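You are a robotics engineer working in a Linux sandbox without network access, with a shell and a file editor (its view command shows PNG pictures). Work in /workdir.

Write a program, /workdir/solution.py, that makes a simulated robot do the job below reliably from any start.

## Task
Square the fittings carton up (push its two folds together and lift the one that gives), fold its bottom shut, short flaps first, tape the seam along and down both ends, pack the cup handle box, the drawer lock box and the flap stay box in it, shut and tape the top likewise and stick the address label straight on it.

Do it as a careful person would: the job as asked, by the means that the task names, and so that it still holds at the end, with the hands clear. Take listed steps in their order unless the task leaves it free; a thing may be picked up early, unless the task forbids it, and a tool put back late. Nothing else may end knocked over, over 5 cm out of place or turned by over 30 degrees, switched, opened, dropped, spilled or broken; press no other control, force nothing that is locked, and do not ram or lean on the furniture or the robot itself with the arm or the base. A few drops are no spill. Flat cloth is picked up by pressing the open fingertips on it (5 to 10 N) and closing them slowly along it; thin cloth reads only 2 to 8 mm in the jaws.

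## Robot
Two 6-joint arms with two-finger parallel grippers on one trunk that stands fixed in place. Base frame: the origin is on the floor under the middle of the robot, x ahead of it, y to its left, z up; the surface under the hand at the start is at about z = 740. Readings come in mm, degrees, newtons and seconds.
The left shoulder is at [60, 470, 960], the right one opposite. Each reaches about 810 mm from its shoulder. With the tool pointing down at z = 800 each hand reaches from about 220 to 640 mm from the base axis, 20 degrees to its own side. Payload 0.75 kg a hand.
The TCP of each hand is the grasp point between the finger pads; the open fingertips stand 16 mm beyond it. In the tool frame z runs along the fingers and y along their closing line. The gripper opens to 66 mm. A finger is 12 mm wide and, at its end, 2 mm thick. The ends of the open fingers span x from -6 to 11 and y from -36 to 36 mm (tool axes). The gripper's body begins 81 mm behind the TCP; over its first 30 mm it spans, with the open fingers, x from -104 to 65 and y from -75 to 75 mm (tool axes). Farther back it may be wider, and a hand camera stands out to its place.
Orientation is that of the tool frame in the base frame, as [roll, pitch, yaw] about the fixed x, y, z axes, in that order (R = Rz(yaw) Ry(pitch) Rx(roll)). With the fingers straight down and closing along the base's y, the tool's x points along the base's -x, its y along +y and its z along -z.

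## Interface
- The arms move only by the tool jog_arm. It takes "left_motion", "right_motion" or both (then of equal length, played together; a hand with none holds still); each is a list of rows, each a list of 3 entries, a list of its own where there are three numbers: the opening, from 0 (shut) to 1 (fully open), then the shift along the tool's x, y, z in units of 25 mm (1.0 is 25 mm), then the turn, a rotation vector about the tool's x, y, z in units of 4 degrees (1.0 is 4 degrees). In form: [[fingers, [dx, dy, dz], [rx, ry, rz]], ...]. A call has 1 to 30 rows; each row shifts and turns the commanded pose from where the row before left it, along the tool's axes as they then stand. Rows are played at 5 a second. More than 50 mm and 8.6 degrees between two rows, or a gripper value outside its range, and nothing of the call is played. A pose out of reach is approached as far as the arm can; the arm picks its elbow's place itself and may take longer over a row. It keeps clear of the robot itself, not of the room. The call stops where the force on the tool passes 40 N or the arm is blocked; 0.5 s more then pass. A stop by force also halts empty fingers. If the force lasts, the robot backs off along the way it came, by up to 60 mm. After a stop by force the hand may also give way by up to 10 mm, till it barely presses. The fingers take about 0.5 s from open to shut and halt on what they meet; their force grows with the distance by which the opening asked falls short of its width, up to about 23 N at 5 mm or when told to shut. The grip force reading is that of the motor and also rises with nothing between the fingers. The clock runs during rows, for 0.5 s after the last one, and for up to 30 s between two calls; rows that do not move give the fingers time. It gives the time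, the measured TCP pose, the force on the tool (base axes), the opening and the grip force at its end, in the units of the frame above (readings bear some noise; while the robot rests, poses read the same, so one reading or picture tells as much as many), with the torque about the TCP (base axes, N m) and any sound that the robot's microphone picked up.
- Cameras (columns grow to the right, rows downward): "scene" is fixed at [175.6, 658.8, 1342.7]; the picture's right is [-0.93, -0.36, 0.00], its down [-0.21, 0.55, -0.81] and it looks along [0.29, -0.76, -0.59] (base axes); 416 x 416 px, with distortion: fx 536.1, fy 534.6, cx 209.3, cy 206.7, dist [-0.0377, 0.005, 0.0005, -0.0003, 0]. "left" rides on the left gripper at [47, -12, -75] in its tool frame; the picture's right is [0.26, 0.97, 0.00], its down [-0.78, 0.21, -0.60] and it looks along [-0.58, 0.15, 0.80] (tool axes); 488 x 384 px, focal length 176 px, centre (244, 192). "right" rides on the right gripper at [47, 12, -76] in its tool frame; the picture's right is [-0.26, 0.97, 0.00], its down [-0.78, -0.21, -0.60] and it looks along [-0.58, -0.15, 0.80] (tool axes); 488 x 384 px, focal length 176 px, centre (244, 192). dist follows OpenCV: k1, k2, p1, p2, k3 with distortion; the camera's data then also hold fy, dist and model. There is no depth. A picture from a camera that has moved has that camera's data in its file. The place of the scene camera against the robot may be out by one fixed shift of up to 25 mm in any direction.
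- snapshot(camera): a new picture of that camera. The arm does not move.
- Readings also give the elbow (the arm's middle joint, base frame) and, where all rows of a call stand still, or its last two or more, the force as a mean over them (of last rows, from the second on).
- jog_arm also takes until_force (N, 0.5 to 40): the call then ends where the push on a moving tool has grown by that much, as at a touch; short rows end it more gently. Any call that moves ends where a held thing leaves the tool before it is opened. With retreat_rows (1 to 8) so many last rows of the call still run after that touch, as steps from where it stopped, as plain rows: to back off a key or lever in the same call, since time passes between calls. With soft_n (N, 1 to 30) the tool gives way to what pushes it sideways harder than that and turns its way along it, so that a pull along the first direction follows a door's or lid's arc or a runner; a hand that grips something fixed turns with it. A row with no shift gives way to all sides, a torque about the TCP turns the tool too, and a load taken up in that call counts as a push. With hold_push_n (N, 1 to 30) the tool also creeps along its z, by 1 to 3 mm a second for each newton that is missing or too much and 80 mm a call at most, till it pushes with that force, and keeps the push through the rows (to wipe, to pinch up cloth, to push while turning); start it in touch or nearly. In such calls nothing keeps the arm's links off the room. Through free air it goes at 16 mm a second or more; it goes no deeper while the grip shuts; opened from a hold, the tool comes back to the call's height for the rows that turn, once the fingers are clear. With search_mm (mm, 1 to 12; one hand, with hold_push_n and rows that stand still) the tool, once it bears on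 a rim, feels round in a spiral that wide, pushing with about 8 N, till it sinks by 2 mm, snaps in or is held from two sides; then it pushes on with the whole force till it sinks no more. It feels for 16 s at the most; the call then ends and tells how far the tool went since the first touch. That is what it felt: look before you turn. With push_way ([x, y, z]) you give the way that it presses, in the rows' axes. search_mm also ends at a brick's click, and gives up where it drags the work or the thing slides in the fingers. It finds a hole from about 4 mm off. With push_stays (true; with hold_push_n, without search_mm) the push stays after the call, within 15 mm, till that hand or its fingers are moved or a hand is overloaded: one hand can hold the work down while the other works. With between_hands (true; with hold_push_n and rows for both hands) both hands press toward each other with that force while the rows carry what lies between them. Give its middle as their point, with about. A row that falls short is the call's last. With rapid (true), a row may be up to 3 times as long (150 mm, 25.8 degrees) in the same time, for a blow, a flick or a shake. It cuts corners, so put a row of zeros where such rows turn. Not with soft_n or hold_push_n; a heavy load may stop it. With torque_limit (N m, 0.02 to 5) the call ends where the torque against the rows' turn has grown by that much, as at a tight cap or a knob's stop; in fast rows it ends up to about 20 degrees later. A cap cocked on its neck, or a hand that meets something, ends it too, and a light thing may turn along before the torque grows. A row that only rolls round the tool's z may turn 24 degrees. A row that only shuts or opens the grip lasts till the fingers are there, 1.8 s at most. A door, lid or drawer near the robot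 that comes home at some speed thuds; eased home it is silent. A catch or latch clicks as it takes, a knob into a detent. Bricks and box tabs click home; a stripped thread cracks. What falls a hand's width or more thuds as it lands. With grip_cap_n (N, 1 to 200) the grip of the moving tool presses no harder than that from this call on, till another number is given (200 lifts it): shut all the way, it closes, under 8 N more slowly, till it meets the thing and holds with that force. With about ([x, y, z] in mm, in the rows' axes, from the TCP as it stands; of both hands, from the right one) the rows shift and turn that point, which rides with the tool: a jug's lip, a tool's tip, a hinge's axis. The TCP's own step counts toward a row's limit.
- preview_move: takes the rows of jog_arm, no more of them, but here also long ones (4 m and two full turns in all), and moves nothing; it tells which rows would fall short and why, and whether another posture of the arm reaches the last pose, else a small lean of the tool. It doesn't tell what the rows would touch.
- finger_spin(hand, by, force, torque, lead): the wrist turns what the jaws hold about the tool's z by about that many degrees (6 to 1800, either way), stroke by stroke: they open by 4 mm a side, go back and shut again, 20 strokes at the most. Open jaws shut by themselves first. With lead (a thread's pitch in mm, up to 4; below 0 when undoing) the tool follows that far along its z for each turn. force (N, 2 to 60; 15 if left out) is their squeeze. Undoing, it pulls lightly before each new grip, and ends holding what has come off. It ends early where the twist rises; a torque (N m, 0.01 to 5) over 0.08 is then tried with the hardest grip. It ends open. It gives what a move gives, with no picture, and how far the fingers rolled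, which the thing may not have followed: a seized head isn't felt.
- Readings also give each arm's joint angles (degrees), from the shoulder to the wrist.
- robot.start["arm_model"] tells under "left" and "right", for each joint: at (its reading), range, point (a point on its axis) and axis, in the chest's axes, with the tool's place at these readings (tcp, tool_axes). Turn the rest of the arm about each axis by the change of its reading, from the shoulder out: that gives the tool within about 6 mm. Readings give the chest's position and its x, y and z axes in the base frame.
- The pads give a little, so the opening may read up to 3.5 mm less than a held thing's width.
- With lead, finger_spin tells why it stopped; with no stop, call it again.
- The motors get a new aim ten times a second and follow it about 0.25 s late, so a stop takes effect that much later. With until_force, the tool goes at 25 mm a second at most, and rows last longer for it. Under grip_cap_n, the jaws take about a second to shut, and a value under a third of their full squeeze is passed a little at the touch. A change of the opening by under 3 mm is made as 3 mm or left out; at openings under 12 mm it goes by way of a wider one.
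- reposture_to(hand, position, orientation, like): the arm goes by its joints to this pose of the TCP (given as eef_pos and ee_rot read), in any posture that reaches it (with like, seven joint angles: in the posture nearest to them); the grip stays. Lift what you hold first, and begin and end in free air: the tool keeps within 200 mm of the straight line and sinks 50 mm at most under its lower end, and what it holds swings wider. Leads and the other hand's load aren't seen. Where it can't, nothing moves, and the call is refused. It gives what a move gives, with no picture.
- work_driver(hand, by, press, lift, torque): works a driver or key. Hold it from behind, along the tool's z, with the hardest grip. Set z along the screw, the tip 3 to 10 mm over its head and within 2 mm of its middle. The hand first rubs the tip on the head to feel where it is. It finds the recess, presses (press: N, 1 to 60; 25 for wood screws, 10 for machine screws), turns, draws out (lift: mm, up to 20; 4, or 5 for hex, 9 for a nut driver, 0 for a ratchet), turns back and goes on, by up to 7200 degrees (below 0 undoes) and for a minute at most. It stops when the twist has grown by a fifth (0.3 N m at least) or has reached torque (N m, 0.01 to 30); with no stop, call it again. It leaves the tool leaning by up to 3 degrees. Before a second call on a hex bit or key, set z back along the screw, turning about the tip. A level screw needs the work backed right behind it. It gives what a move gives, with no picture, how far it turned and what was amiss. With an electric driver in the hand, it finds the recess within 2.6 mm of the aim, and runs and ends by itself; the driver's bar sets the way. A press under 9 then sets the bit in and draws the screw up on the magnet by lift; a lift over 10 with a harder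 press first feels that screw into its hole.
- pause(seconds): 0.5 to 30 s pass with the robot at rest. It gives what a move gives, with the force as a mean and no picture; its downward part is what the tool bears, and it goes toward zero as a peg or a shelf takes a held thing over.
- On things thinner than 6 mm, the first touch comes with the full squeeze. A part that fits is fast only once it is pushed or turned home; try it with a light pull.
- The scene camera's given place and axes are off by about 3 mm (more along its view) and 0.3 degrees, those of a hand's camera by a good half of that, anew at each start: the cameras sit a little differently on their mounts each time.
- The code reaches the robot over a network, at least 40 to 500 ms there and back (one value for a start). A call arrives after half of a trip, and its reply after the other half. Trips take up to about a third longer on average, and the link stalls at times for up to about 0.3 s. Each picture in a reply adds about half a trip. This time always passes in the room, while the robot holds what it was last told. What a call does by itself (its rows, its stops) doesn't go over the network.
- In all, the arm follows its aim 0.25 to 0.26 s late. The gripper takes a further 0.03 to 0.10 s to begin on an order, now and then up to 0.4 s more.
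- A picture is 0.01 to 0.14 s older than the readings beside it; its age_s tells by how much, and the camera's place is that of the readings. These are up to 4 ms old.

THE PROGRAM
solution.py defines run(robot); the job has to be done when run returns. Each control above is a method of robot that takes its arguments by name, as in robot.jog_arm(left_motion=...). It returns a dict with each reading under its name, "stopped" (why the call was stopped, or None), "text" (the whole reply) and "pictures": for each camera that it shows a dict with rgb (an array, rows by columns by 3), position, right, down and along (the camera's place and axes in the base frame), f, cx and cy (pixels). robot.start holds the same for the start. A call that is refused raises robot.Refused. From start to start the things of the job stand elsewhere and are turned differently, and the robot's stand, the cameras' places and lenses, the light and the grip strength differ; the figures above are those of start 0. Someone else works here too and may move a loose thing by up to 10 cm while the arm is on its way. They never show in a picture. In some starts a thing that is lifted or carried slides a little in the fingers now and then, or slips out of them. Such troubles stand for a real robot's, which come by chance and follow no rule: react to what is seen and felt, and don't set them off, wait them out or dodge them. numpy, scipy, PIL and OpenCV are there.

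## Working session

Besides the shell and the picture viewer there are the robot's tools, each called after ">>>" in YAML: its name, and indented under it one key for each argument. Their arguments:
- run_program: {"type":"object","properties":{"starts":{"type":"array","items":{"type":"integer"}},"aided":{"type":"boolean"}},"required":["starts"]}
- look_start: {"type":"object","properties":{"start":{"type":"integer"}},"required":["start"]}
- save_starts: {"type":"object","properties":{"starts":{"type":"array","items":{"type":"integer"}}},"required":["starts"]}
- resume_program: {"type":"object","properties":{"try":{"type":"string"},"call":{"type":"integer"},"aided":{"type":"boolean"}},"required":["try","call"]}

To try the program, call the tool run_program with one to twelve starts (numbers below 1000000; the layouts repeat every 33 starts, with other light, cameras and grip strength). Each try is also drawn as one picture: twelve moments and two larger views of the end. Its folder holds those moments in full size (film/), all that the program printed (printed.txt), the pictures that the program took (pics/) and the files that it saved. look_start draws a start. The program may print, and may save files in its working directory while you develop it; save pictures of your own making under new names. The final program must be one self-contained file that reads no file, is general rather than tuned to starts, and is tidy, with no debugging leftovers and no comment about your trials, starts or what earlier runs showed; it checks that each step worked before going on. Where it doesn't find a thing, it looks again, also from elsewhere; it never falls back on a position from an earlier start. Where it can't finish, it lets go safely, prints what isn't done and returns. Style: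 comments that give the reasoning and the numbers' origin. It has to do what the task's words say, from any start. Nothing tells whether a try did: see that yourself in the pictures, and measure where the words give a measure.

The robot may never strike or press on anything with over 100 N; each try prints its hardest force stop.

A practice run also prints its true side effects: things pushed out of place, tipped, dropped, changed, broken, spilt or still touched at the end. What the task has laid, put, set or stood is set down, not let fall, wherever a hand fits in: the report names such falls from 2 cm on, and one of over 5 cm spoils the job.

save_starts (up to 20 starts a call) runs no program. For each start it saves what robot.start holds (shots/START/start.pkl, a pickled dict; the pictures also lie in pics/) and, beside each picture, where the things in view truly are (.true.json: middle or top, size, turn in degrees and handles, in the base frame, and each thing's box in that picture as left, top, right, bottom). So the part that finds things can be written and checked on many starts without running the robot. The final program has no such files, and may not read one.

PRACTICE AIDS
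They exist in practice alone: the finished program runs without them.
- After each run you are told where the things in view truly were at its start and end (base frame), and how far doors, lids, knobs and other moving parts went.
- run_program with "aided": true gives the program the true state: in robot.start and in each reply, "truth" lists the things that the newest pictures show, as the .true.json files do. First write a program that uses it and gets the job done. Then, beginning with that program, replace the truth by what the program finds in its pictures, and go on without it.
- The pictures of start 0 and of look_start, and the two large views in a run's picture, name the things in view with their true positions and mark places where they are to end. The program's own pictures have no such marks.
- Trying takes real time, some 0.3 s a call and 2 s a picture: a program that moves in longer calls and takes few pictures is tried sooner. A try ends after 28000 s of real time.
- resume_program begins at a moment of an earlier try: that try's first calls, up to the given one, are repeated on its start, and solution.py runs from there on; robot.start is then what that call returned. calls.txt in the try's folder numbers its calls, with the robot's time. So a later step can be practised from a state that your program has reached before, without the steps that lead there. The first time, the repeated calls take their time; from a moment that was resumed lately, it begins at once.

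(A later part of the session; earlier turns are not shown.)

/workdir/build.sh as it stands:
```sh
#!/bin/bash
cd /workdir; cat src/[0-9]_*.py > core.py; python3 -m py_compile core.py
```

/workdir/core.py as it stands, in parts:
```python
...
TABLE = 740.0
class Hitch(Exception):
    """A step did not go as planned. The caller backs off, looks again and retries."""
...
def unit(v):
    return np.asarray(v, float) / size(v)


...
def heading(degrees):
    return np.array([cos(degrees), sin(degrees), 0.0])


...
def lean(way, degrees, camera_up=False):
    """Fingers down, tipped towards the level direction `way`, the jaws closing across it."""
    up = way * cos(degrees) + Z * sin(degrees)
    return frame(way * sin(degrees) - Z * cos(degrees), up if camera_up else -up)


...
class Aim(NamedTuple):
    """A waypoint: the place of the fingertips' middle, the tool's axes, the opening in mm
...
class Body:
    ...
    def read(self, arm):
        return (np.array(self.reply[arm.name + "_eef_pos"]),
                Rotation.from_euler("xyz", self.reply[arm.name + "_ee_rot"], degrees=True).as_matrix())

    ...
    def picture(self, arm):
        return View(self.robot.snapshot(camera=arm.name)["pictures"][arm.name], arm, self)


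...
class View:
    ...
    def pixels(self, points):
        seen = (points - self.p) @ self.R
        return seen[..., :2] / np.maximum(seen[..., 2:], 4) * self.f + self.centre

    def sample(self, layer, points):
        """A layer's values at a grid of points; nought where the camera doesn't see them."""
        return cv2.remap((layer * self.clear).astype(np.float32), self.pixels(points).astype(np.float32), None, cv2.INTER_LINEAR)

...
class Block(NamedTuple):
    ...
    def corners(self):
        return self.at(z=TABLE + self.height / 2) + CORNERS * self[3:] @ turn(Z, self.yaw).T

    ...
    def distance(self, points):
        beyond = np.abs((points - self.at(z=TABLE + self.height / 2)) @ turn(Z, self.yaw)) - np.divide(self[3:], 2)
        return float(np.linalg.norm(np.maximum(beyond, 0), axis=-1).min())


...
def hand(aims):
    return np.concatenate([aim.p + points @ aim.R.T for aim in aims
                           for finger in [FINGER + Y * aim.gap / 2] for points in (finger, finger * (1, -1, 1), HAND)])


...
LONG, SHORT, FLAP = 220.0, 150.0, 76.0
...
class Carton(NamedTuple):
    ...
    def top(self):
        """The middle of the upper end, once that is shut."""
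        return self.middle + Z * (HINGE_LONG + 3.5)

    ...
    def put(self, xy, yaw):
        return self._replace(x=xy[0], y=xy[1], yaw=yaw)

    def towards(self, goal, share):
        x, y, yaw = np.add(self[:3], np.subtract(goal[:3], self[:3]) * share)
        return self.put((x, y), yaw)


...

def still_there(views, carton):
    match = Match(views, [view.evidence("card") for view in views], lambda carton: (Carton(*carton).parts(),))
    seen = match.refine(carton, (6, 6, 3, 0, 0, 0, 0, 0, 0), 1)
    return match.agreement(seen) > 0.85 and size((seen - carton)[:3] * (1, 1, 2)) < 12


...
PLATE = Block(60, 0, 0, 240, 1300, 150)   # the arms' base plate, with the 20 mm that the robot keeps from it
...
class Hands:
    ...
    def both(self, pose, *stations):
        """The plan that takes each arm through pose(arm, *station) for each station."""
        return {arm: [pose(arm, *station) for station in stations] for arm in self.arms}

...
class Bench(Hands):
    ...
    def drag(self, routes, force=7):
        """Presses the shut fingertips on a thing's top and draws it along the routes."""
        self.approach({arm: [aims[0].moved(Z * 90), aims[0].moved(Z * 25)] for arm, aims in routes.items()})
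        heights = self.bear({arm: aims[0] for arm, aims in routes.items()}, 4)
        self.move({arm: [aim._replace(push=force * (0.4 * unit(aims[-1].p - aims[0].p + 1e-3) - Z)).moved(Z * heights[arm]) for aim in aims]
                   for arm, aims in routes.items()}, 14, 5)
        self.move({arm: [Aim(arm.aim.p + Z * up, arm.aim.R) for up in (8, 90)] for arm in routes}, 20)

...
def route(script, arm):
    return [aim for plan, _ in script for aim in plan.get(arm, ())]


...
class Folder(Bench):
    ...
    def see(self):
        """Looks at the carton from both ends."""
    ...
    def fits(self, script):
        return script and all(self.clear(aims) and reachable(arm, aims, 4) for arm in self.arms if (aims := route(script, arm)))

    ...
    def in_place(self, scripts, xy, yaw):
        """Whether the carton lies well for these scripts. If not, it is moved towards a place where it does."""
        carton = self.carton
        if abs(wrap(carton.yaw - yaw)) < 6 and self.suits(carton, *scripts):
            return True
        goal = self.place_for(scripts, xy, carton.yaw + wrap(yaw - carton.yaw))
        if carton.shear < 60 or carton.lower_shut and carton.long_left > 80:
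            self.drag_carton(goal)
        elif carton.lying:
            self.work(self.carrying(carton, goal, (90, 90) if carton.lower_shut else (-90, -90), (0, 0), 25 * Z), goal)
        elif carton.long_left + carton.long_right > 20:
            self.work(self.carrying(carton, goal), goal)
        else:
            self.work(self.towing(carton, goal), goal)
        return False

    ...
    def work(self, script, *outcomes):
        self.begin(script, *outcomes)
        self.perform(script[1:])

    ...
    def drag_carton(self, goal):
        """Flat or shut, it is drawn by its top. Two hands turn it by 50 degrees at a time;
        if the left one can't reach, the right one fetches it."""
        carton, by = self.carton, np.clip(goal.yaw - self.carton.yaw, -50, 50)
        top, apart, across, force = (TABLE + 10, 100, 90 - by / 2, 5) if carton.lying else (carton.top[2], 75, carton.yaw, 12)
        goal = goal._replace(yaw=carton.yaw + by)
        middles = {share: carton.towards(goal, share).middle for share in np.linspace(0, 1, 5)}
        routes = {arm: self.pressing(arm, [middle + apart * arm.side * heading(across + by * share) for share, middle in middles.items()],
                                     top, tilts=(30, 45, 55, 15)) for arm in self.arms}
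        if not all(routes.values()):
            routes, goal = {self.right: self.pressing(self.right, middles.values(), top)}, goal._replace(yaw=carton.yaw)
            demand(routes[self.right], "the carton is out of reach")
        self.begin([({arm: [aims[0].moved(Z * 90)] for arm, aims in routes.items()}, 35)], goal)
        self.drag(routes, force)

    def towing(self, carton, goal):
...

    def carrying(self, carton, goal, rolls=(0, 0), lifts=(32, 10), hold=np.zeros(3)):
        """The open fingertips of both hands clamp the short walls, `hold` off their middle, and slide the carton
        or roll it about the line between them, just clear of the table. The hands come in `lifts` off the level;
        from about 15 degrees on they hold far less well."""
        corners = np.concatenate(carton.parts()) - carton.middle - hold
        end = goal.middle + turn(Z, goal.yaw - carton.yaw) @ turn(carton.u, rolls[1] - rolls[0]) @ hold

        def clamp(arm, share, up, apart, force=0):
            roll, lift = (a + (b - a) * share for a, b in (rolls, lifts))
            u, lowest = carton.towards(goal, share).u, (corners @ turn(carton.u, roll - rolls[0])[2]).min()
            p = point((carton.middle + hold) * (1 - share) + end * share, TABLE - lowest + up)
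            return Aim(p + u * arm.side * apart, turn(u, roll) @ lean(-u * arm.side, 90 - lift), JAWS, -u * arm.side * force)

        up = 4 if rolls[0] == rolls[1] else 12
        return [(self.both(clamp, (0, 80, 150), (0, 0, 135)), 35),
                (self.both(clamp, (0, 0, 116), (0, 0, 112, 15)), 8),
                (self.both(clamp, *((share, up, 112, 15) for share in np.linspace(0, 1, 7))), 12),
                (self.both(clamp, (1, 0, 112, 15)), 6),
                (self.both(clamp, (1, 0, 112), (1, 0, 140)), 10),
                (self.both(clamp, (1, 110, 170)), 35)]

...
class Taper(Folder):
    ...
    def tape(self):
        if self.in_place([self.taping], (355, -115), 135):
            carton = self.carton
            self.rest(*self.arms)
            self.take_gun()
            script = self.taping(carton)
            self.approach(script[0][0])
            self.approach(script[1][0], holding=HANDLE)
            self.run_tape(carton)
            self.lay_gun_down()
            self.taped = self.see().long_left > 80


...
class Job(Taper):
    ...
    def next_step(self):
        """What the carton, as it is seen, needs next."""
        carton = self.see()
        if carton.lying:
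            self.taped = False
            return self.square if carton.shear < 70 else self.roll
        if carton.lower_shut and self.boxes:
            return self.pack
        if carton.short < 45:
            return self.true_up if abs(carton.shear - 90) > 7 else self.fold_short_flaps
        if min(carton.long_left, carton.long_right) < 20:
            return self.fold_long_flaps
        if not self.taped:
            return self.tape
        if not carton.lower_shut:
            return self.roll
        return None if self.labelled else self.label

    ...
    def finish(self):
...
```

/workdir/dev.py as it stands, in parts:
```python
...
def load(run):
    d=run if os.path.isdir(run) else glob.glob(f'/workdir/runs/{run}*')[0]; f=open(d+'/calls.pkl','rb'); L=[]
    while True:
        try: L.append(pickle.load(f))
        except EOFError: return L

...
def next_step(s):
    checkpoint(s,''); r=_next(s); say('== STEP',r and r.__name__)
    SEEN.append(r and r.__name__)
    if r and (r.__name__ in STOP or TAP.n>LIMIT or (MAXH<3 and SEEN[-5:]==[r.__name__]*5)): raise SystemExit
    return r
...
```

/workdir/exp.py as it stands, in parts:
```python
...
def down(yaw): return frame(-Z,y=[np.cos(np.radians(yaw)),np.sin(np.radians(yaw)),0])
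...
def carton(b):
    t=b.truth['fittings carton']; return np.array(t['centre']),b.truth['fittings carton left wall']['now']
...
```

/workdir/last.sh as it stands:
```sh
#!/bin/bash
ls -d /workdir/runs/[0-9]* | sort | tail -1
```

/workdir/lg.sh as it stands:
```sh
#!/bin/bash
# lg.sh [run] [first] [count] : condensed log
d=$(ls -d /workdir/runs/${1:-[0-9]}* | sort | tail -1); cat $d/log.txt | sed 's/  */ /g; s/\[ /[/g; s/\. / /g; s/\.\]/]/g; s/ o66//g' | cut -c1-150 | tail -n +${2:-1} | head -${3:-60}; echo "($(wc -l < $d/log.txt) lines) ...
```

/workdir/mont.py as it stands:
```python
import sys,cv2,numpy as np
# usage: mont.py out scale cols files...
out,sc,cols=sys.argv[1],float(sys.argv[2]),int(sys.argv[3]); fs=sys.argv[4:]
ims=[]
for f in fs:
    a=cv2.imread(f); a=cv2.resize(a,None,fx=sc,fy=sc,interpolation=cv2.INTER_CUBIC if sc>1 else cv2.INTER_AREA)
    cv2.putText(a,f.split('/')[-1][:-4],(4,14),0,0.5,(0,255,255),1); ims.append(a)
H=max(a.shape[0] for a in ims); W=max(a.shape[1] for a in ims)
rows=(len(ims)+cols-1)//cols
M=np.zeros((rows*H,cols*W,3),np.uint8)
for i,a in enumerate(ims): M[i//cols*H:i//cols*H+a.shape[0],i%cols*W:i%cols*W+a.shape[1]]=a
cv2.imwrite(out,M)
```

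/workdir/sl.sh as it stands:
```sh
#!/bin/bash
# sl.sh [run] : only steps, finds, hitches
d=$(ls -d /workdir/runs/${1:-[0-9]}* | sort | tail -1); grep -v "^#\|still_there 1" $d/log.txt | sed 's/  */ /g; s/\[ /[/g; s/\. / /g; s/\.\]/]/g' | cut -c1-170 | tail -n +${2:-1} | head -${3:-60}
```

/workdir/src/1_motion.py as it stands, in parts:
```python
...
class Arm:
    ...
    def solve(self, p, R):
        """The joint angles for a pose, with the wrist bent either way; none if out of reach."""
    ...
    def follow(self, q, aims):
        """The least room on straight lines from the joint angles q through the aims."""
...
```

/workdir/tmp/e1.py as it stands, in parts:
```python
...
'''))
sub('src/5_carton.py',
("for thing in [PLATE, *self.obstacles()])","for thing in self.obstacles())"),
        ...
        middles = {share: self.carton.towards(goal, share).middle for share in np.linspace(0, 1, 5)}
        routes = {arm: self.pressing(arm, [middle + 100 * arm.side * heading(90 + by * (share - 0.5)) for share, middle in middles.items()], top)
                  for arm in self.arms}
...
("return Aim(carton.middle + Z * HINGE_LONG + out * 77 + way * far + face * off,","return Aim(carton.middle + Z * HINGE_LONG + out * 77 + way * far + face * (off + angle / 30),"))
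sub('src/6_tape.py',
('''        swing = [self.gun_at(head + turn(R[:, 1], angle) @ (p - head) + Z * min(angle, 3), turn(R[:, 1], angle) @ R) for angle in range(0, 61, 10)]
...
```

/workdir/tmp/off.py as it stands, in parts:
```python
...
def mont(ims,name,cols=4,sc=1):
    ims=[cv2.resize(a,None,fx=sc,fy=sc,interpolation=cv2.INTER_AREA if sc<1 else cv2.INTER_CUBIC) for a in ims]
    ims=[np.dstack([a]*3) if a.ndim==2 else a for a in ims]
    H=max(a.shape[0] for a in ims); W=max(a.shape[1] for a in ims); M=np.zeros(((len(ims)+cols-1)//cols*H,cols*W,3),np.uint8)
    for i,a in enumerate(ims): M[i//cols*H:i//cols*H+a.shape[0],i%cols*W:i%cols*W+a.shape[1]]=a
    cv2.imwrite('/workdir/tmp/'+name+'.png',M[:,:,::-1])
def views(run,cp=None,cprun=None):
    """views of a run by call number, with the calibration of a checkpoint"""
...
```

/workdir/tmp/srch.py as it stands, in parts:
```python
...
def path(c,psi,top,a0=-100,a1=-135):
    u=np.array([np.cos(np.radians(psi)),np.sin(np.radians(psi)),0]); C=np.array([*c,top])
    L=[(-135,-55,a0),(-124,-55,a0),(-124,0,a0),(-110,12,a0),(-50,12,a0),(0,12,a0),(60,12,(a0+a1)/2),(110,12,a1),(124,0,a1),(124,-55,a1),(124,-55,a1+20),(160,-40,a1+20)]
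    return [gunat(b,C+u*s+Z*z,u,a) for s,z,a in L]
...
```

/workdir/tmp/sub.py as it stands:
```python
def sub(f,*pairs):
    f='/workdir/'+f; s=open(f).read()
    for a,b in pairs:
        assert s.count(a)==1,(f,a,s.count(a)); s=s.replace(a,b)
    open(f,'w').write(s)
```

```bash
cd /workdir; d=$(./last.sh); ls $d/my $d/film; python3 mont.py tmp/a.png 1 2 $d/my/304_left.png $d/my/305_right.png $d/film/$(ls $d/film | sed -n 7p) $d/film/$(ls $d/film | sed -n 8p)
```

```text
/workdir/runs/068_start30/film:
00_371s.png
01_391s.png
02_391s.png
03_412s.png
04_412s.png
05_434s.png
06_434s.png
07_458s.png
08_458s.png
09_488s.png
10_488s.png
11_508s.png

/workdir/runs/068_start30/my:
268_right.png
296_right.png
304_left.png
305_right.png
ov_268_grasp.jpg
ov_296_grasp.jpg
ov_305_find_carton.jpg
```

View /workdir/tmp/a.png

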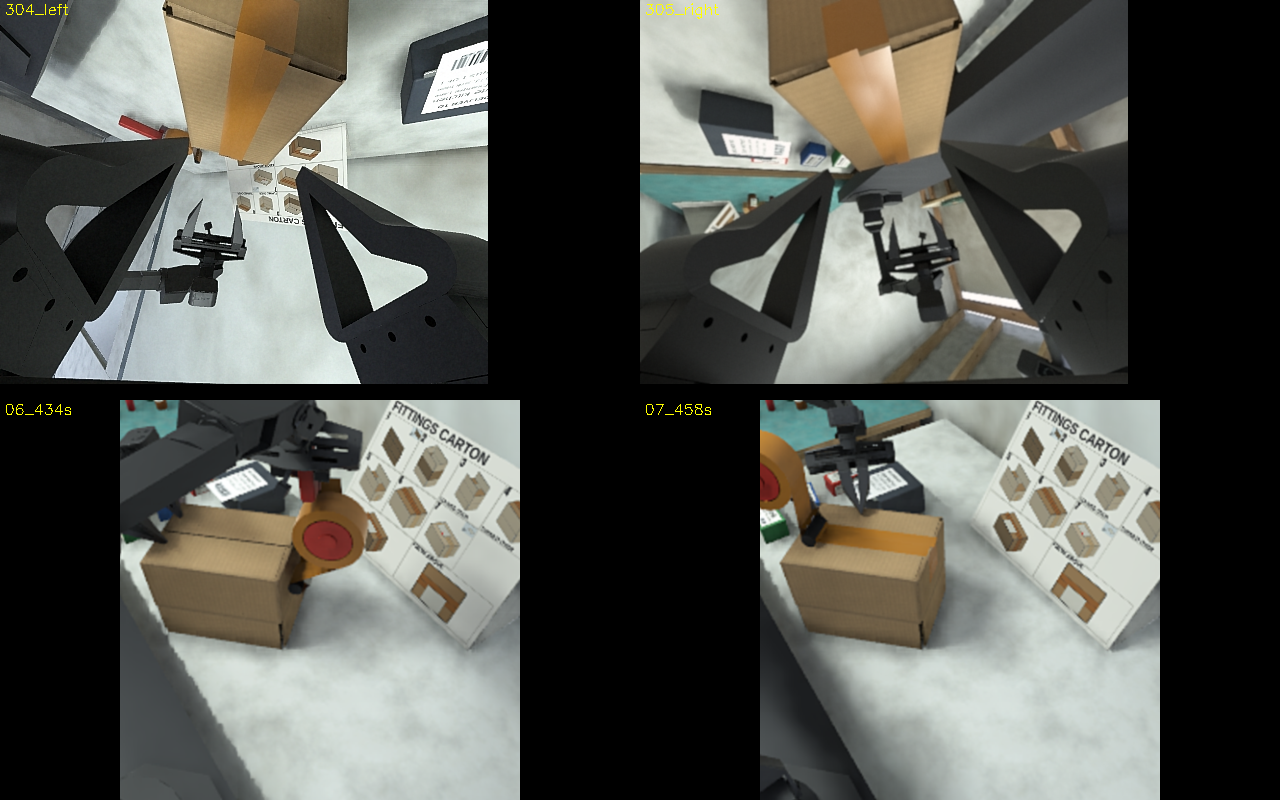

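```bash
cd /workdir; cat > tmp/tp.py <<'E'
import sys; sys.path.insert(0,'/workdir/tmp')
from off import *
run=sys.argv[1]; cp=sys.argv[2]; job,V=views(run,cp); c=job.carton
ims=[]
for n in sorted(V)[-2:] if len(sys.argv)<4 else map(int,sys.argv[3:]):
    v=V[n]
    s=np.arange(-200,200,.5); a=np.arange(-80,80,.5)
    along=np.clip(s,-113,113); down=np.abs(s-along)
    g=c.top+along[None,:,None]*c.u-down[None,:,None]*Z+a[:,None,None]*c.n
    px=v.pixels(g).astype(np.float32)
    im=cv2.remap(v.rgb,px,None,cv2.INTER_CUBIC); im[160,::6]=255; im[::6,[174,626]]=255; ims.append(im)
mont(ims,'a',1)
E
python3 tmp/tp.py 068 305
```

```text
(no output)
```

View /workdir/tmp/a.png

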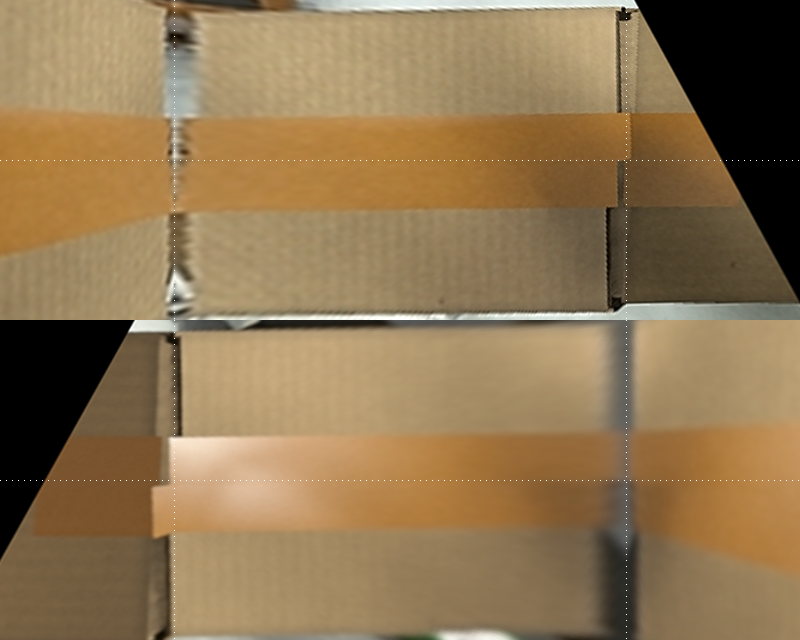

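```bash
cd /workdir
python3 - <<'E'
import sys; sys.path.insert(0,'tmp')
from sub import sub
sub('src/3_things.py',('''def still_there(''','''def tape_seen(views, carton):
    """The taped shares of the seam and of the upper 30 mm of both end walls. Tape has a deeper colour
    than the card beside it, or else it shines."""
    def share(line, views):
        grid = line + np.array([-8, 8, -45, 45])[:, None, None] * carton.n
        looks = [(view.sample(view.saturation, grid), view.sample(view.light, grid)) for view in views]
        return np.any([(deep[:2] > deep[2:].max(0) + 0.1) | (light[:2] > 1.15 * light[2:].max(0)) & (light[2:].min(0) > 0)
                       for deep, light in looks], 0).all(0).mean()

    legs = [share(carton.top + 113 * side * carton.u - np.outer(range(10, 31, 2), Z),
                  [view for view in views if (view.p - carton.top) @ carton.u * side > 113]) for side in (-1, 1)]
    return share(carton.top + np.outer(range(-100, 101, 4), carton.u), views), *legs


def still_there('''))
sub('src/6_tape.py',('''            self.taped = self.see().long_left > 80
''','''            carton = self.see()
            self.taped = carton.long_left > 80 and min(tape_seen(self.views, carton)) > 0.8
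'''))
E
./build.sh; python3 - <<'E'
import sys; sys.path.insert(0,'/workdir/tmp')
from off import *
job,V=views('068','305'); print(core.tape_seen([V[304],V[305]],job.carton))
E
cat > solution.py <<'E'
import sys; sys.path.insert(0,'/workdir')
import dev
from core import *
def then(j):
    j.taped=True; j.finish()
def run(robot): dev.run(robot,resume=('068',305),then=then,maxh=0,stop=('fold_short_flaps',))
E
```

```text
Traceback (most recent call last):
  File "<stdin>", line 3, in <module>
  File "/workdir/dev.py", line 56, in g
    say('  ',name,np.round(np.array(r,float),1),extra(a,r) if extra else ''); overlay(name); return r
                                                ~~~~~^^^^^
  File "/workdir/dev.py", line 86, in <lambda>
    if hasattr(core,n): logged(n,lambda a,r,n=n:(last() if AGREE else '')+tr('address label' if 'label' in n else 'red tape gun'))
                                                                          ~~^^^^^^^^^^^^^^^^^^^^^^^^^^^^^^^^^^^^^^^^^^^^^^^^^^^^^
  File "/workdir/dev.py", line 59, in tr
    t=TAP.truth.get(n); return f"true {t['handles'][0] if 'handles' in t else t['centre']} {t['yaw']} {t.get('tilt')}" if t else ''
      ^^^^^^^^^
AttributeError: 'NoneType' object has no attribute 'truth'
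```

>>> resume_program:
  try: "068_start30"
  call: 305
  aided: true

```text
start 30: the program ran to its end; ended at 582 s after 49 calls; force stops 0; side effects: none; picture: runs/069_start30/film.png
truly, at the start (base frame, mm): fittings carton middle [380.0, -155.0, 742.0], turned -90.0 degrees; cup handle box middle [278.0, 141.0, 761.0], turned -115.0 degrees; fittings carton inside top [335.0, -155.0, 818.0], turned -90.0 degrees; drawer lock box middle [369.0, 248.0, 760.0], turned -100.0 degrees; flap stay box middle [473.0, 21.0, 757.0], turned 179.0 degrees; address label middle [505.0, 140.0, 815.0], turned -90.0 degrees; fittings carton left bottom flap middle [295.0, -120.0, 748.0], turned to 0.0 degrees (shut 90.0, open 0.0); fittings carton left wall middle [380.0, -120.0, 748.0], turned to 2.0 degrees (shut 90.0, open 0.0); fittings carton front bottom flap middle [291.0, -155.0, 742.0], turned to 0.0 degrees (shut 90.0, open 0.0); fittings carton left top flap middle [465.0, -120.0, 748.0], turned to 0.0 degrees (shut 90.0, open 0.0); fittings carton front top flap middle [469.0, -155.0, 742.0], turned to 0.0 degrees (shut 90.0, open 0.0); fittings carton back bottom flap middle [291.0, -305.0, 751.0], turned to 0.0 degrees (shut 90.0, open 0.0); fittings carton back wall middle [380.0, -305.0, 751.0], turned to 178.0 degrees (shut 90.0, open 0.0); label feeder middle [531.0, 140.0, 777.0], turned -90.0 degrees; fittings carton right bottom flap middle [295.0, -340.0, 744.0], turned to -0.0 degrees (shut 90.0, open 0.0); fittings carton right wall middle [380.0, -340.0, 744.0], turned to 2.0 degrees (shut 90.0, open 0.0)
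truly, at the end (base frame, mm): fittings carton middle [320.0, -157.0, 742.0], turned -90.0 degrees; cup handle box middle [273.0, 231.0, 761.0], turned -90.0 degrees; fittings carton inside top [276.0, -157.0, 818.0], turned -90.0 degrees; drawer lock box middle [369.0, 248.0, 760.0], turned -100.0 degrees; flap stay box middle [484.0, 277.0, 757.0], turned 1.0 degrees; address label middle [505.0, 140.0, 815.0], turned -90.0 degrees; fittings carton back wall middle [320.0, -164.0, 895.0], turned to 92.5 degrees (shut 90.0, open 0.0); fittings carton right wall middle [320.0, -272.0, 819.0], turned to 87.5 degrees (shut 90.0, open 0.0); fittings carton left wall middle [321.0, -49.0, 819.0], turned to 87.5 degrees (shut 90.0, open 0.0); fittings carton back top flap middle [409.0, -164.0, 895.0], turned to 1.1 degrees (shut 90.0, open 0.0); fittings carton right bottom flap middle [273.0, -234.0, 820.0], turned to 89.9 degrees (shut 90.0, open 0.0); fittings carton back bottom flap middle [270.0, -163.0, 857.0], turned to 90.1 degrees (shut 90.0, open 0.0); fittings carton right top flap middle [405.0, -273.0, 818.0], turned to -0.3 degrees (shut 90.0, open 0.0); fittings carton left top flap middle [406.0, -49.0, 819.0], turned to 0.0 degrees (shut 90.0, open 0.0); fittings carton front bottom flap middle [270.0, -157.0, 780.0], turned to 90.2 degrees (shut 90.0, open 0.0); fittings carton front top flap middle [409.0, -158.0, 742.0], turned to 0.0 degrees (shut 90.0, open 0.0)
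truly, parts that move: fittings carton left bottom flap turns from 90 (shut) to 0 (open) degrees: 0 at the start, 0 to 90.1 on the way, 89.9 at the end; fittings carton left wall turns from 90 (shut) to 0 (open) degrees: 2 at the start, 2 to 87.5 on the way, 87.5 at the end; fittings carton front bottom flap turns from 90 (shut) to 0 (open) degrees: 0 at the start, 0 to 90.3 on the way, 90.2 at the end; fittings carton left top flap turns from 90 (shut) to 0 (open) degrees: 0 at the start, 0 to 0 on the way, 0 at the end; fittings carton front top flap turns from 90 (shut) to 0 (open) degrees: 0 at the start, -0.3 to 2.1 on the way, 0 at the end; fittings carton back bottom flap turns from 90 (shut) to 0 (open) degrees: 0 at the start, 0 to 90.3 on the way, 90.1 at the end; fittings carton back wall turns from 90 (shut) to 0 (open) degrees: 178 at the start, 92.5 to 178 on the way, 92.5 at the end; fittings carton right bottom flap turns from 90 (shut) to 0 (open) degrees: -0 at the start, -0 to 90.1 on the way, 89.9 at the end
```

```bash
cd /workdir; ./sl.sh "" 1 70
```

```text
== CP 305 t507
== STEP roll
== CP 315 t524
 find_carton [417.7 -162.9 90.4 94.7 88 90 90 0 0 ] agree 0.97 in[416 -163 911] -90 backB=90 backW=92 frontB=90 frontT=1 leftB=90 leftW=88 rightB=90 rightW=88
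== STEP roll
== CP 327 t540
 find_carton [388.8 -163.2 90.1 94.7 88 90 90 0 0 ] agree 0.98 in[388 -162 911] -90 backB=90 backW=92 frontB=90 frontT=1 leftB=90 leftW=88 rightB=90 rightW=88
== STEP roll
== CP 339 t560
 find_carton [392.5 -165 89.6 90 0 0 0 1 1 ] agree 0.96 backB=90 backT=1 backW=92 frontB=90 leftB=90 leftW=88 rightB=90 rightW=88
== STEP roll
== CP 351 t578
 find_carton [322.4 -162.9 89.6 90 0 0 0 1 1 ] agree 0.97 in[276 -157 818] -90 backB=90 backT=1 backW=92 frontB=90 leftB=90 leftW=88 rightB=90 rightW=88
== STEP roll
== stopped
```

```bash
cd /workdir; ./lg.sh "" 1 42; python3 - <<'E'
import sys; sys.path.insert(0,'/workdir/tmp')
from off import *
import importlib
job,V=views('068','305'); 
import types
src=open('/workdir/core.py').read(); m=types.ModuleType('m'); exec(src,m.__dict__)
print(m.tape_seen([V[304],V[305]],job.carton))
E
```

```text
== CP 305 t507
== STEP roll
#307 t512 r [460 -228 946] e[0 -2 -7] F[-6 -1 0]
#308 t514 l [262 -22 866] e[-2 5 -9] F[0 2 0] | r [450 -217 866] e[-1 -1 -7] F[2 0 2]
 still_there 1.0 agree 0.98 [1.5 0.1 -1.9]
#311 t516 l [278 -39 866] e[-3 -4 3] F[-12 15 1] | r [434 -200 866] e[1 -7 -2] F[15 -11 -2]
#312 t519 l [320 -53 870] e[12 2 2] F[-1 15 2] | r [320 -277 870] e[-1 -1 1] F[1 -14 -3]
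#313 t520 l [320 -53 866] e[12 1 6] F[-1 15 3] | r [320 -277 866] e[-1 -2 3] F[0 -12 4]
#314 t522 l [320 -25 866] e[1 -2 0] F[1 -2 -3] | r [320 -305 866] e[-1 1 1] F[-2 1 1]
#315 t524 l [320 5 976] e[2 -2 1] F[2 -2 -1] | r [320 -335 976] e[-1 1 0] F[-1 1 -3]
== CP 315 t524
#316 t526 l [320 -45 1022] e[0 0 0] F[-2 3 -1] | r [320 -285 1022] e[-4 0 -1] F[0 0 -1]
 find_carton [417.7 -162.9 90.4 94.7 88 90 90 0 0 ] agree 0.97 in[416 -163 911] -90 backB=90 backW=92 frontB=90 frontT=1 leftB=90 leftW=88 rightB=90 r
== STEP roll
#319 t528 l [417 -13 946] e[2 3 -1] F[-1 0 2] | r [419 -313 946] e[-4 0 -2] F[-2 0 1]
#320 t530 l [417 -28 866] e[-1 2 -3] F[-2 3 1] | r [419 -298 866] e[-3 1 -1] F[0 0 2]
 still_there 1.0 agree 0.98 [-0.2 -1.3 -2.4]
#323 t532 l [417 -51 866] e[6 1 3] F[-3 18 1] | r [418 -275 866] e[-1 -5 -3] F[0 -16 1]
#324 t536 l [320 -53 870] e[17 2 6] F[2 12 1] | r [320 -277 870] e[0 0 2] F[0 -11 0]
#325 t536 l [320 -53 866] e[17 1 10] F[0 13 4] | r [320 -277 866] e[-1 0 5] F[0 -10 6]
#326 t538 l [320 -25 866] e[2 -2 3] F[2 -2 -3] | r [320 -305 866] e[2 -1 1] F[-1 1 0]
#327 t540 l [320 5 976] e[1 -2 1] F[3 -2 -2] | r [320 -335 976] e[1 1 1] F[0 0 -2]
== CP 327 t540
#328 t542 l [320 -45 1022] e[-3 -2 1] F[-3 2 -1] | r [320 -285 1022] e[-2 -1 3] F[0 1 -2]
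 find_carton [388.8 -163.2 90.1 94.7 88 90 90 0 0 ] agree 0.98 in[388 -162 911] -90 backB=90 backW=92 frontB=90 frontT=1 leftB=90 leftW=88 rightB=90 r
== STEP roll
#331 t546 l [389 -13 946] e[2 0 2] F[0 0 1] | r [389 -313 946] e[-2 0 2] F[0 0 2]
#332 t548 l [389 -28 866] e[2 -1 2] F[-2 1 2] | r [389 -298 866] e[0 -1 4] F[-1 0 2]
 still_there 1.0 agree 0.98 [1.4 -3.4 -0.1]
#335 t550 l [389 -51 866] e[1 1 1] F[-4 18 4] | r [389 -275 866] e[1 -3 -1] F[0 -15 1]
#336 t556 l [389 -51 831] e[1 1 0] F[-1 14 0] | r [389 -275 831] e[3 -4 -2] F[2 -14 0]
#337 t557 l [389 -51 819] e[1 1 0] F[-2 18 2] | r [389 -275 819] e[2 -3 -2] F[-1 -16 1]
#338 t558 l [389 -23 819] e[-1 0 -1] F[2 -2 -3] | r [389 -303 819] e[1 2 -2] F[-2 1 2]
#339 t560 l [389 7 929] e[0 1 -2] F[3 -2 -2] | r [389 -333 929] e[-1 3 -2] F[0 0 -3]
== CP 339 t560
#340 t562 l [389 -43 1000] e[-5 -1 -3] F[-3 3 -2] | r [389 -283 1000] e[0 1 -2] F[0 0 -1]
 find_carton [392.5 -165 89.6 90 0 0 0 1 1 ] agree 0.96 backB=90 backT=1 backW=92 frontB=90 leftB=90 leftW=88 rightB=90 rightW=88
== STEP roll
#343 t566 l [394 -15 923] e[0 0 -1] F[0 -1 1] | r [391 -315 923] e[0 2 -2] F[0 0 1]
#344 t568 l [393 -30 843] e[-1 -2 1] F[-1 2 2] | r [392 -300 843] e[2 0 -3] F[-2 1 2]
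 still_there 1.0 agree 0.97 [-0 3.9 0.1]
#347 t570 l [393 -53 843] e[4 3 0] F[-3 17 4] | r [392 -277 843] e[0 -3 -3] F[1 -14 0]
(51 lines)
(np.float64(1.0), np.float64(1.0), np.float64(1.0))
```

```bash
cd /workdir; d=$(./last.sh); ls $d/film; python3 mont.py tmp/a.png 0.8 3 $(ls $d/film/* | sed -n 2,7p)
```

```text
00_427s.png
01_452s.png
02_452s.png
03_480s.png
04_480s.png
05_507s.png
06_507s.png
07_536s.png
08_536s.png
09_566s.png
10_566s.png
11_582s.png
```

View /workdir/tmp/a.png

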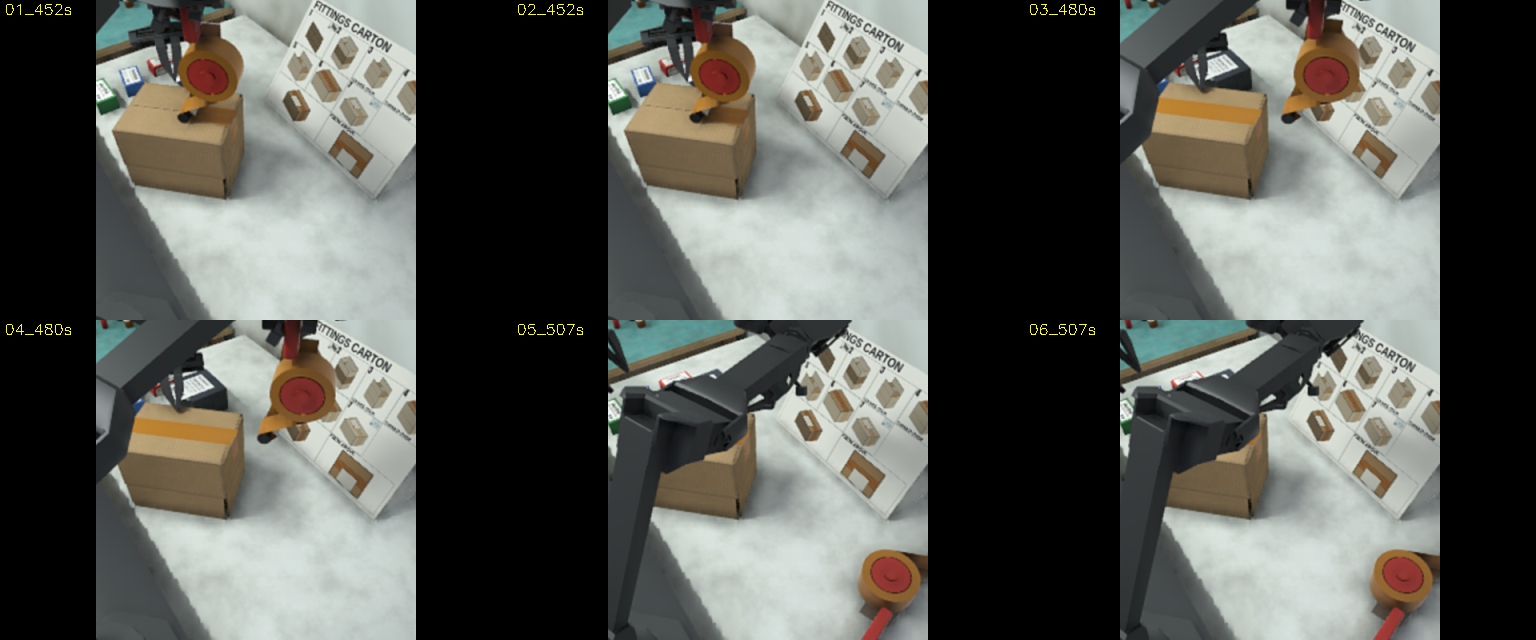

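```bash
cd /workdir; d=$(./last.sh); python3 mont.py tmp/a.png 0.9 3 $d/film/07_536s.png $d/film/09_566s.png $d/film/11_582s.png; python3 - <<'E'
import sys; sys.path.insert(0,'/workdir')
import dev
for n,name,k,r in dev.load('069'):
    if 309<=n<=327 and name!='snapshot':
        T={t['name']:t for t in r.get('truth') or []}
        t=T.get('fittings carton inside'); c=T.get('fittings carton')
        print(n,t and (t['top'],t['yaw'],t.get('tilt')),c and (c['centre'],c.get('tilt')))
E
```

```text
311 None ([305.0, -170.0, 867.0], 90)
312 ([416.0, -162.0, 911.0], -90.0, None) ([339.0, -163.0, 867.0], 90)
313 ([416.0, -163.0, 911.0], -90.0, None) ([339.0, -163.0, 866.0], 90)
314 ([416.0, -163.0, 911.0], -90.0, None) ([339.0, -164.0, 866.0], 90)
315 ([416.0, -163.0, 911.0], -90.0, None) ([339.0, -164.0, 866.0], 90)
316 ([416.0, -163.0, 911.0], -90.0, None) ([339.0, -164.0, 866.0], 90)
319 ([416.0, -163.0, 911.0], -90.0, None) ([339.0, -164.0, 866.0], 90)
320 ([416.0, -163.0, 911.0], -90.0, None) ([339.0, -164.0, 866.0], 90)
323 None ([342.0, -164.0, 867.0], 90)
324 None ([313.0, -161.0, 867.0], 90)
325 None ([313.0, -161.0, 866.0], 90)
326 None ([311.0, -162.0, 866.0], 90)
327 None ([311.0, -162.0, 866.0], 90)
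```

View /workdir/tmp/a.png

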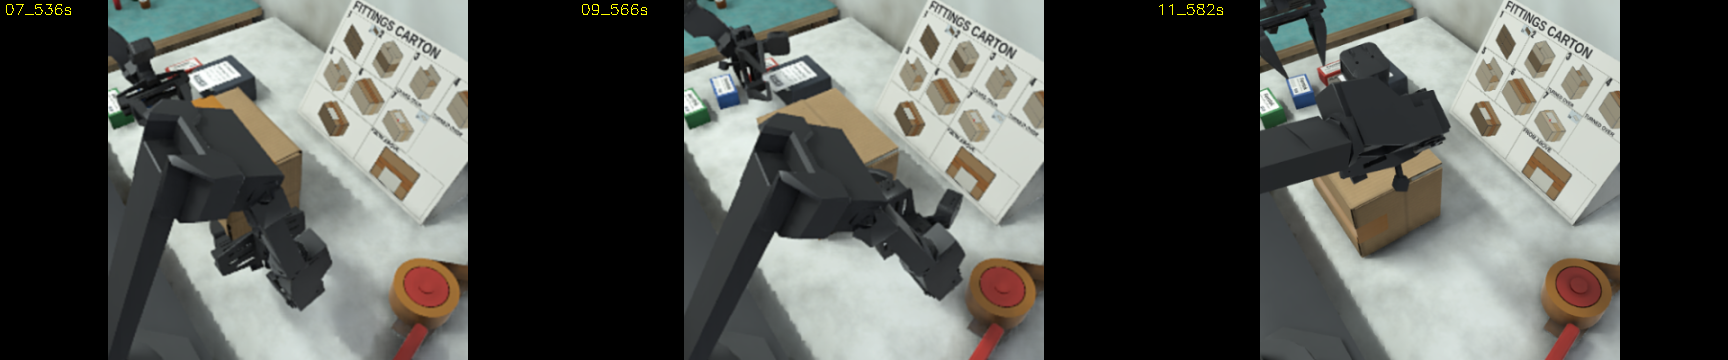

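```bash
cd /workdir
python3 - <<'E'
import sys; sys.path.insert(0,'tmp')
from sub import sub
sub('src/5_carton.py',('''        if carton.shear < 60 or carton.lower_shut and carton.long_left > 80:
            self.drag_carton(goal)
        elif carton.lying:
            self.work(self.carrying(carton, goal, (90, 90) if carton.lower_shut else (-90, -90), (0, 0), 25 * Z), goal)
        elif carton.long_left + carton.long_right > 20:
            self.work(self.carrying(carton, goal), goal)
''','''        if carton.shear < 60:
            self.drag_carton(goal)
        elif carton.lying:
            self.work(self.carrying(carton, goal, (90, 90) if carton.lower_shut else (-90, -90), (0, 0), 25 * Z), goal)
        elif carton.long_left + carton.long_right > 20:
            self.slide(goal)
'''),
('''        """Flat or shut, it is drawn by its top. Two hands''','''        """The flat carton is drawn by its top. Two hands'''),
('''        top, apart, across, force = (TABLE + 10, 100, 90 - by / 2, 5) if carton.lying else (carton.top[2], 75, carton.yaw, 12)
        goal = goal._replace(yaw=carton.yaw + by)
''','''        top, goal = TABLE + 10, goal._replace(yaw=carton.yaw + by)
'''),
('''middle + apart * arm.side * heading(across + by * share) for''','''middle + 100 * arm.side * heading(90 + by * (share - 0.5)) for'''),
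('''        self.drag(routes, force)
''','''        self.drag(routes, 5)

    def sliding(self, carton, goal, diagonal, tilt):
        """With its long flaps folded it has no handle: the fingers stand astride two opposite corners."""
        def corner(arm, share, out=0, up=0):
            there = carton.towards(goal, share)
            reach = (there.u * LONG + diagonal * SHORT * heading(there.yaw - there.shear)) * arm.side / 2
            return Aim(there.middle + reach + unit(reach) * (out - 11) + Z * (up - 15), lean(-unit(reach), tilt), 30)

        return [(self.both(corner, (0, 50, 130), (0, 35)), 35), (self.both(corner, (0, 15), (0,)), 8),
                (self.both(corner, *zip(np.linspace(0, 1, 7)[1:])), 12), (self.both(corner, (1, 35)), 12),
                (self.both(corner, (1, 50, 130)), 35)]

    def slide(self, goal):
        for share, tilt, diagonal in product((1, 0.6, 0.3), (45, 35, 58), (1, -1)):
            stage = self.carton.towards(goal, share)
            if self.fits(script := self.sliding(self.carton, stage, diagonal, tilt)):
                return self.work(script, stage)
        raise Hitch("the carton's corners are out of reach")
'''),
('''rolls=(0, 0), lifts=(32, 10), hold=np.zeros(3)):''','''rolls, lifts, hold):'''),
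('''and slide the carton
        or roll it about''','''and carry the carton
        or roll it about'''),
('''        up = 4 if rolls[0] == rolls[1] else 12
''',''),('''(share, up, 112, 15) for''','''(share, 12, 112, 15) for'''))
sub('dev.py',("SEEN[-5:]==[r.__name__]*5","SEEN[-7:]==[r.__name__]*7"),("t=TAP.truth.get(n); return","t=TAP and TAP.truth.get(n); return"))
E
./build.sh;  cat > solution.py <<'E'
import sys; sys.path.insert(0,'/workdir')
import dev
from core import *
def then(j):
    j.taped=True; j.finish()
def run(robot): dev.run(robot,resume=('068',305),then=then,maxh=0,stop=('fold_short_flaps',))
E
```

```text
(no output)
```

>>> resume_program:
  try: "068_start30"
  call: 305
  aided: true

```text
start 30: the program ran to its end; ended at 536 s after 22 calls; force stops 0; side effects: none; picture: runs/070_start30/film.png
truly, at the start (base frame, mm): fittings carton middle [380.0, -155.0, 742.0], turned -90.0 degrees; cup handle box middle [278.0, 141.0, 761.0], turned -115.0 degrees; fittings carton inside top [335.0, -155.0, 818.0], turned -90.0 degrees; drawer lock box middle [369.0, 248.0, 760.0], turned -100.0 degrees; flap stay box middle [473.0, 21.0, 757.0], turned 179.0 degrees; address label middle [505.0, 140.0, 815.0], turned -90.0 degrees; fittings carton left bottom flap middle [295.0, -120.0, 748.0], turned to 0.0 degrees (shut 90.0, open 0.0); fittings carton left wall middle [380.0, -120.0, 748.0], turned to 2.0 degrees (shut 90.0, open 0.0); fittings carton front bottom flap middle [291.0, -155.0, 742.0], turned to 0.0 degrees (shut 90.0, open 0.0); fittings carton left top flap middle [465.0, -120.0, 748.0], turned to 0.0 degrees (shut 90.0, open 0.0); fittings carton front top flap middle [469.0, -155.0, 742.0],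 turned to 0.0 degrees (shut 90.0, open 0.0); fittings carton back bottom flap middle [291.0, -305.0, 751.0], turned to 0.0 degrees (shut 90.0, open 0.0); fittings carton back wall middle [380.0, -305.0, 751.0], turned to 178.0 degrees (shut 90.0, open 0.0); label feeder middle [531.0, 140.0, 777.0], turned -90.0 degrees; fittings carton right bottom flap middle [295.0, -340.0, 744.0], turned to -0.0 degrees (shut 90.0, open 0.0); fittings carton right wall middle [380.0, -340.0, 744.0], turned to 2.0 degrees (shut 90.0, open 0.0)
truly, at the end (base frame, mm): fittings carton middle [254.0, -151.0, 866.0], turned -83.0 degrees; cup handle box middle [273.0, 231.0, 761.0], turned -90.0 degrees; fittings carton inside top [331.0, -142.0, 911.0], turned -83.0 degrees; drawer lock box middle [369.0, 248.0, 760.0], turned -100.0 degrees; flap stay box middle [484.0, 277.0, 757.0], turned 1.0 degrees; address label middle [505.0, 140.0, 815.0], turned -90.0 degrees; fittings carton right bottom flap middle [341.0, -218.0, 913.0], turned to 89.9 degrees (shut 90.0, open 0.0); fittings carton left bottom flap middle [321.0, -72.0, 913.0], turned to 89.9 degrees (shut 90.0, open 0.0); fittings carton right wall middle [344.0, -256.0, 866.0], turned to 87.4 degrees (shut 90.0, open 0.0); fittings carton left wall middle [318.0, -34.0, 866.0], turned to 87.4 degrees (shut 90.0, open 0.0); fittings carton front bottom flap middle [292.0, -146.0, 917.0], turned to 90.2 degrees (shut 90.0, open 0.0); fittings carton back bottom flap middle [370.0, -144.0, 917.0], turned to 90.2 degrees (shut 90.0, open 0.0); fittings carton back wall middle [408.0, -140.0, 866.0], turned to 92.6 degrees (shut 90.0, open 0.0); fittings carton right top flap middle [344.0, -257.0, 782.0], turned to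 -0.3 degrees (shut 90.0, open 0.0); fittings carton front top flap middle [255.0, -151.0, 778.0], turned to 0.4 degrees (shut 90.0, open 0.0); label feeder middle [531.0, 140.0, 777.0], turned -90.0 degrees
truly, parts that move: fittings carton left bottom flap turns from 90 (shut) to 0 (open) degrees: 0 at the start, 0 to 90 on the way, 89.9 at the end; fittings carton left wall turns from 90 (shut) to 0 (open) degrees: 2 at the start, 2 to 87.5 on the way, 87.4 at the end; fittings carton front bottom flap turns from 90 (shut) to 0 (open) degrees: 0 at the start, 0 to 90.3 on the way, 90.2 at the end; fittings carton left top flap turns from 90 (shut) to 0 (open) degrees: 0 at the start, 0 to 0 on the way, 0 at the end; fittings carton front top flap turns from 90 (shut) to 0 (open) degrees: 0 at the start, -0.1 to 1 on the way, 0.4 at the end; fittings carton back bottom flap turns from 90 (shut) to 0 (open) degrees: 0 at the start, 0 to 90.3 on the way, 90.2 at the end; fittings carton back wall turns from 90 (shut) to 0 (open) degrees: 178 at the start, 92.5 to 178 on the way, 92.6 at the end; fittings carton right bottom flap turns from 90 (shut) to 0 (open) degrees: -0 at the start, -0 to 90 on the way, 89.9 at the end
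roll: the carton's corners are out of reach
```

```bash
cd /workdir; ./sl.sh "" 1 70
```

```text
== CP 305 t507
== STEP roll
== CP 313 t520
 find_carton [335 -142.2 103.9 94.7 88 90 90 0 0 ] agree 0.98 in[335 -140 911] -75 backB=90 backW=92 frontB=90 leftB=90 leftW=88 rightB=90 rightW=88
== STEP roll
== CP 324 t534
 find_carton [331.1 -143.5 96 94.7 88 90 90 0 0 ] agree 0.98 in[331 -142 911] -83 backB=90 backW=93 frontB=90 leftB=90 leftW=87 rightB=90 rightW=87
== STEP roll
== HITCH Hitch("the carton's corners are out of reach")
== stopped
```

```bash
cd /workdir; cat > tmp/sl.py <<'E'
import sys; sys.path.insert(0,'/workdir/tmp')
from off import *
job=pickle.load(open(glob.glob('/workdir/runs/070*/cp/324.pkl')[0],'rb'))
c=job.carton._replace(shear=90)
def info(s):
    o=[]
    for a in job.arms:
        aims=route(s,a); o.append('%s room %.0f plate %.0f'%(a.name[0],max([a.follow(q,aims[1:]) for q in a.solve(*aims[0][:2])],default=-99),PLATE.distance(hand(aims))))
    return ' | '.join(o)
for xy,yaw in (((355,-115),135),((335,-140),110),((320,-165),90),((350,-165),90),((350,-60),90)):
    k=c.put(xy,yaw)
    for d in (1,-1):
        print(xy,yaw,d,[ (t,info(job.sliding(k,k,d,t))) for t in (25,45)])
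E
python3 tmp/sl.py
```

```text
(355, -115) 135 1 [(25, 'l room 27 plate 65 | r room 42 plate 140'), (45, 'l room 11 plate 54 | r room 46 plate 140')]
(355, -115) 135 -1 [(25, 'l room 19 plate 0 | r room -99 plate 270'), (45, 'l room 23 plate 0 | r room -99 plate 286')]
(335, -140) 110 1 [(25, 'l room 30 plate 132 | r room 23 plate 39'), (45, 'l room 32 plate 133 | r room 26 plate 19')]
(335, -140) 110 -1 [(25, 'l room 35 plate 0 | r room 22 plate 231'), (45, 'l room 29 plate 0 | r room 8 plate 239')]
(320, -165) 90 1 [(25, 'l room -99 plate 175 | r room 11 plate 0'), (45, 'l room 0 plate 188 | r room 7 plate 0')]
(320, -165) 90 -1 [(25, 'l room 28 plate 0 | r room 38 plate 175'), (45, 'l room 7 plate 0 | r room 29 plate 188')]
(350, -165) 90 1 [(25, 'l room -99 plate 204 | r room 13 plate 15'), (45, 'l room -99 plate 217 | r room 12 plate 0')]
(350, -165) 90 -1 [(25, 'l room 28 plate 15 | r room 35 plate 204'), (45, 'l room 5 plate 0 | r room 26 plate 217')]
(350, -60) 90 1 [(25, 'l room 19 plate 204 | r room 11 plate 15'), (45, 'l room 22 plate 217 | r room -inf plate 0')]
(350, -60) 90 -1 [(25, 'l room 18 plate 15 | r room 37 plate 204'), (45, 'l room 0 plate 0 | r room 32 plate 217')]
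```

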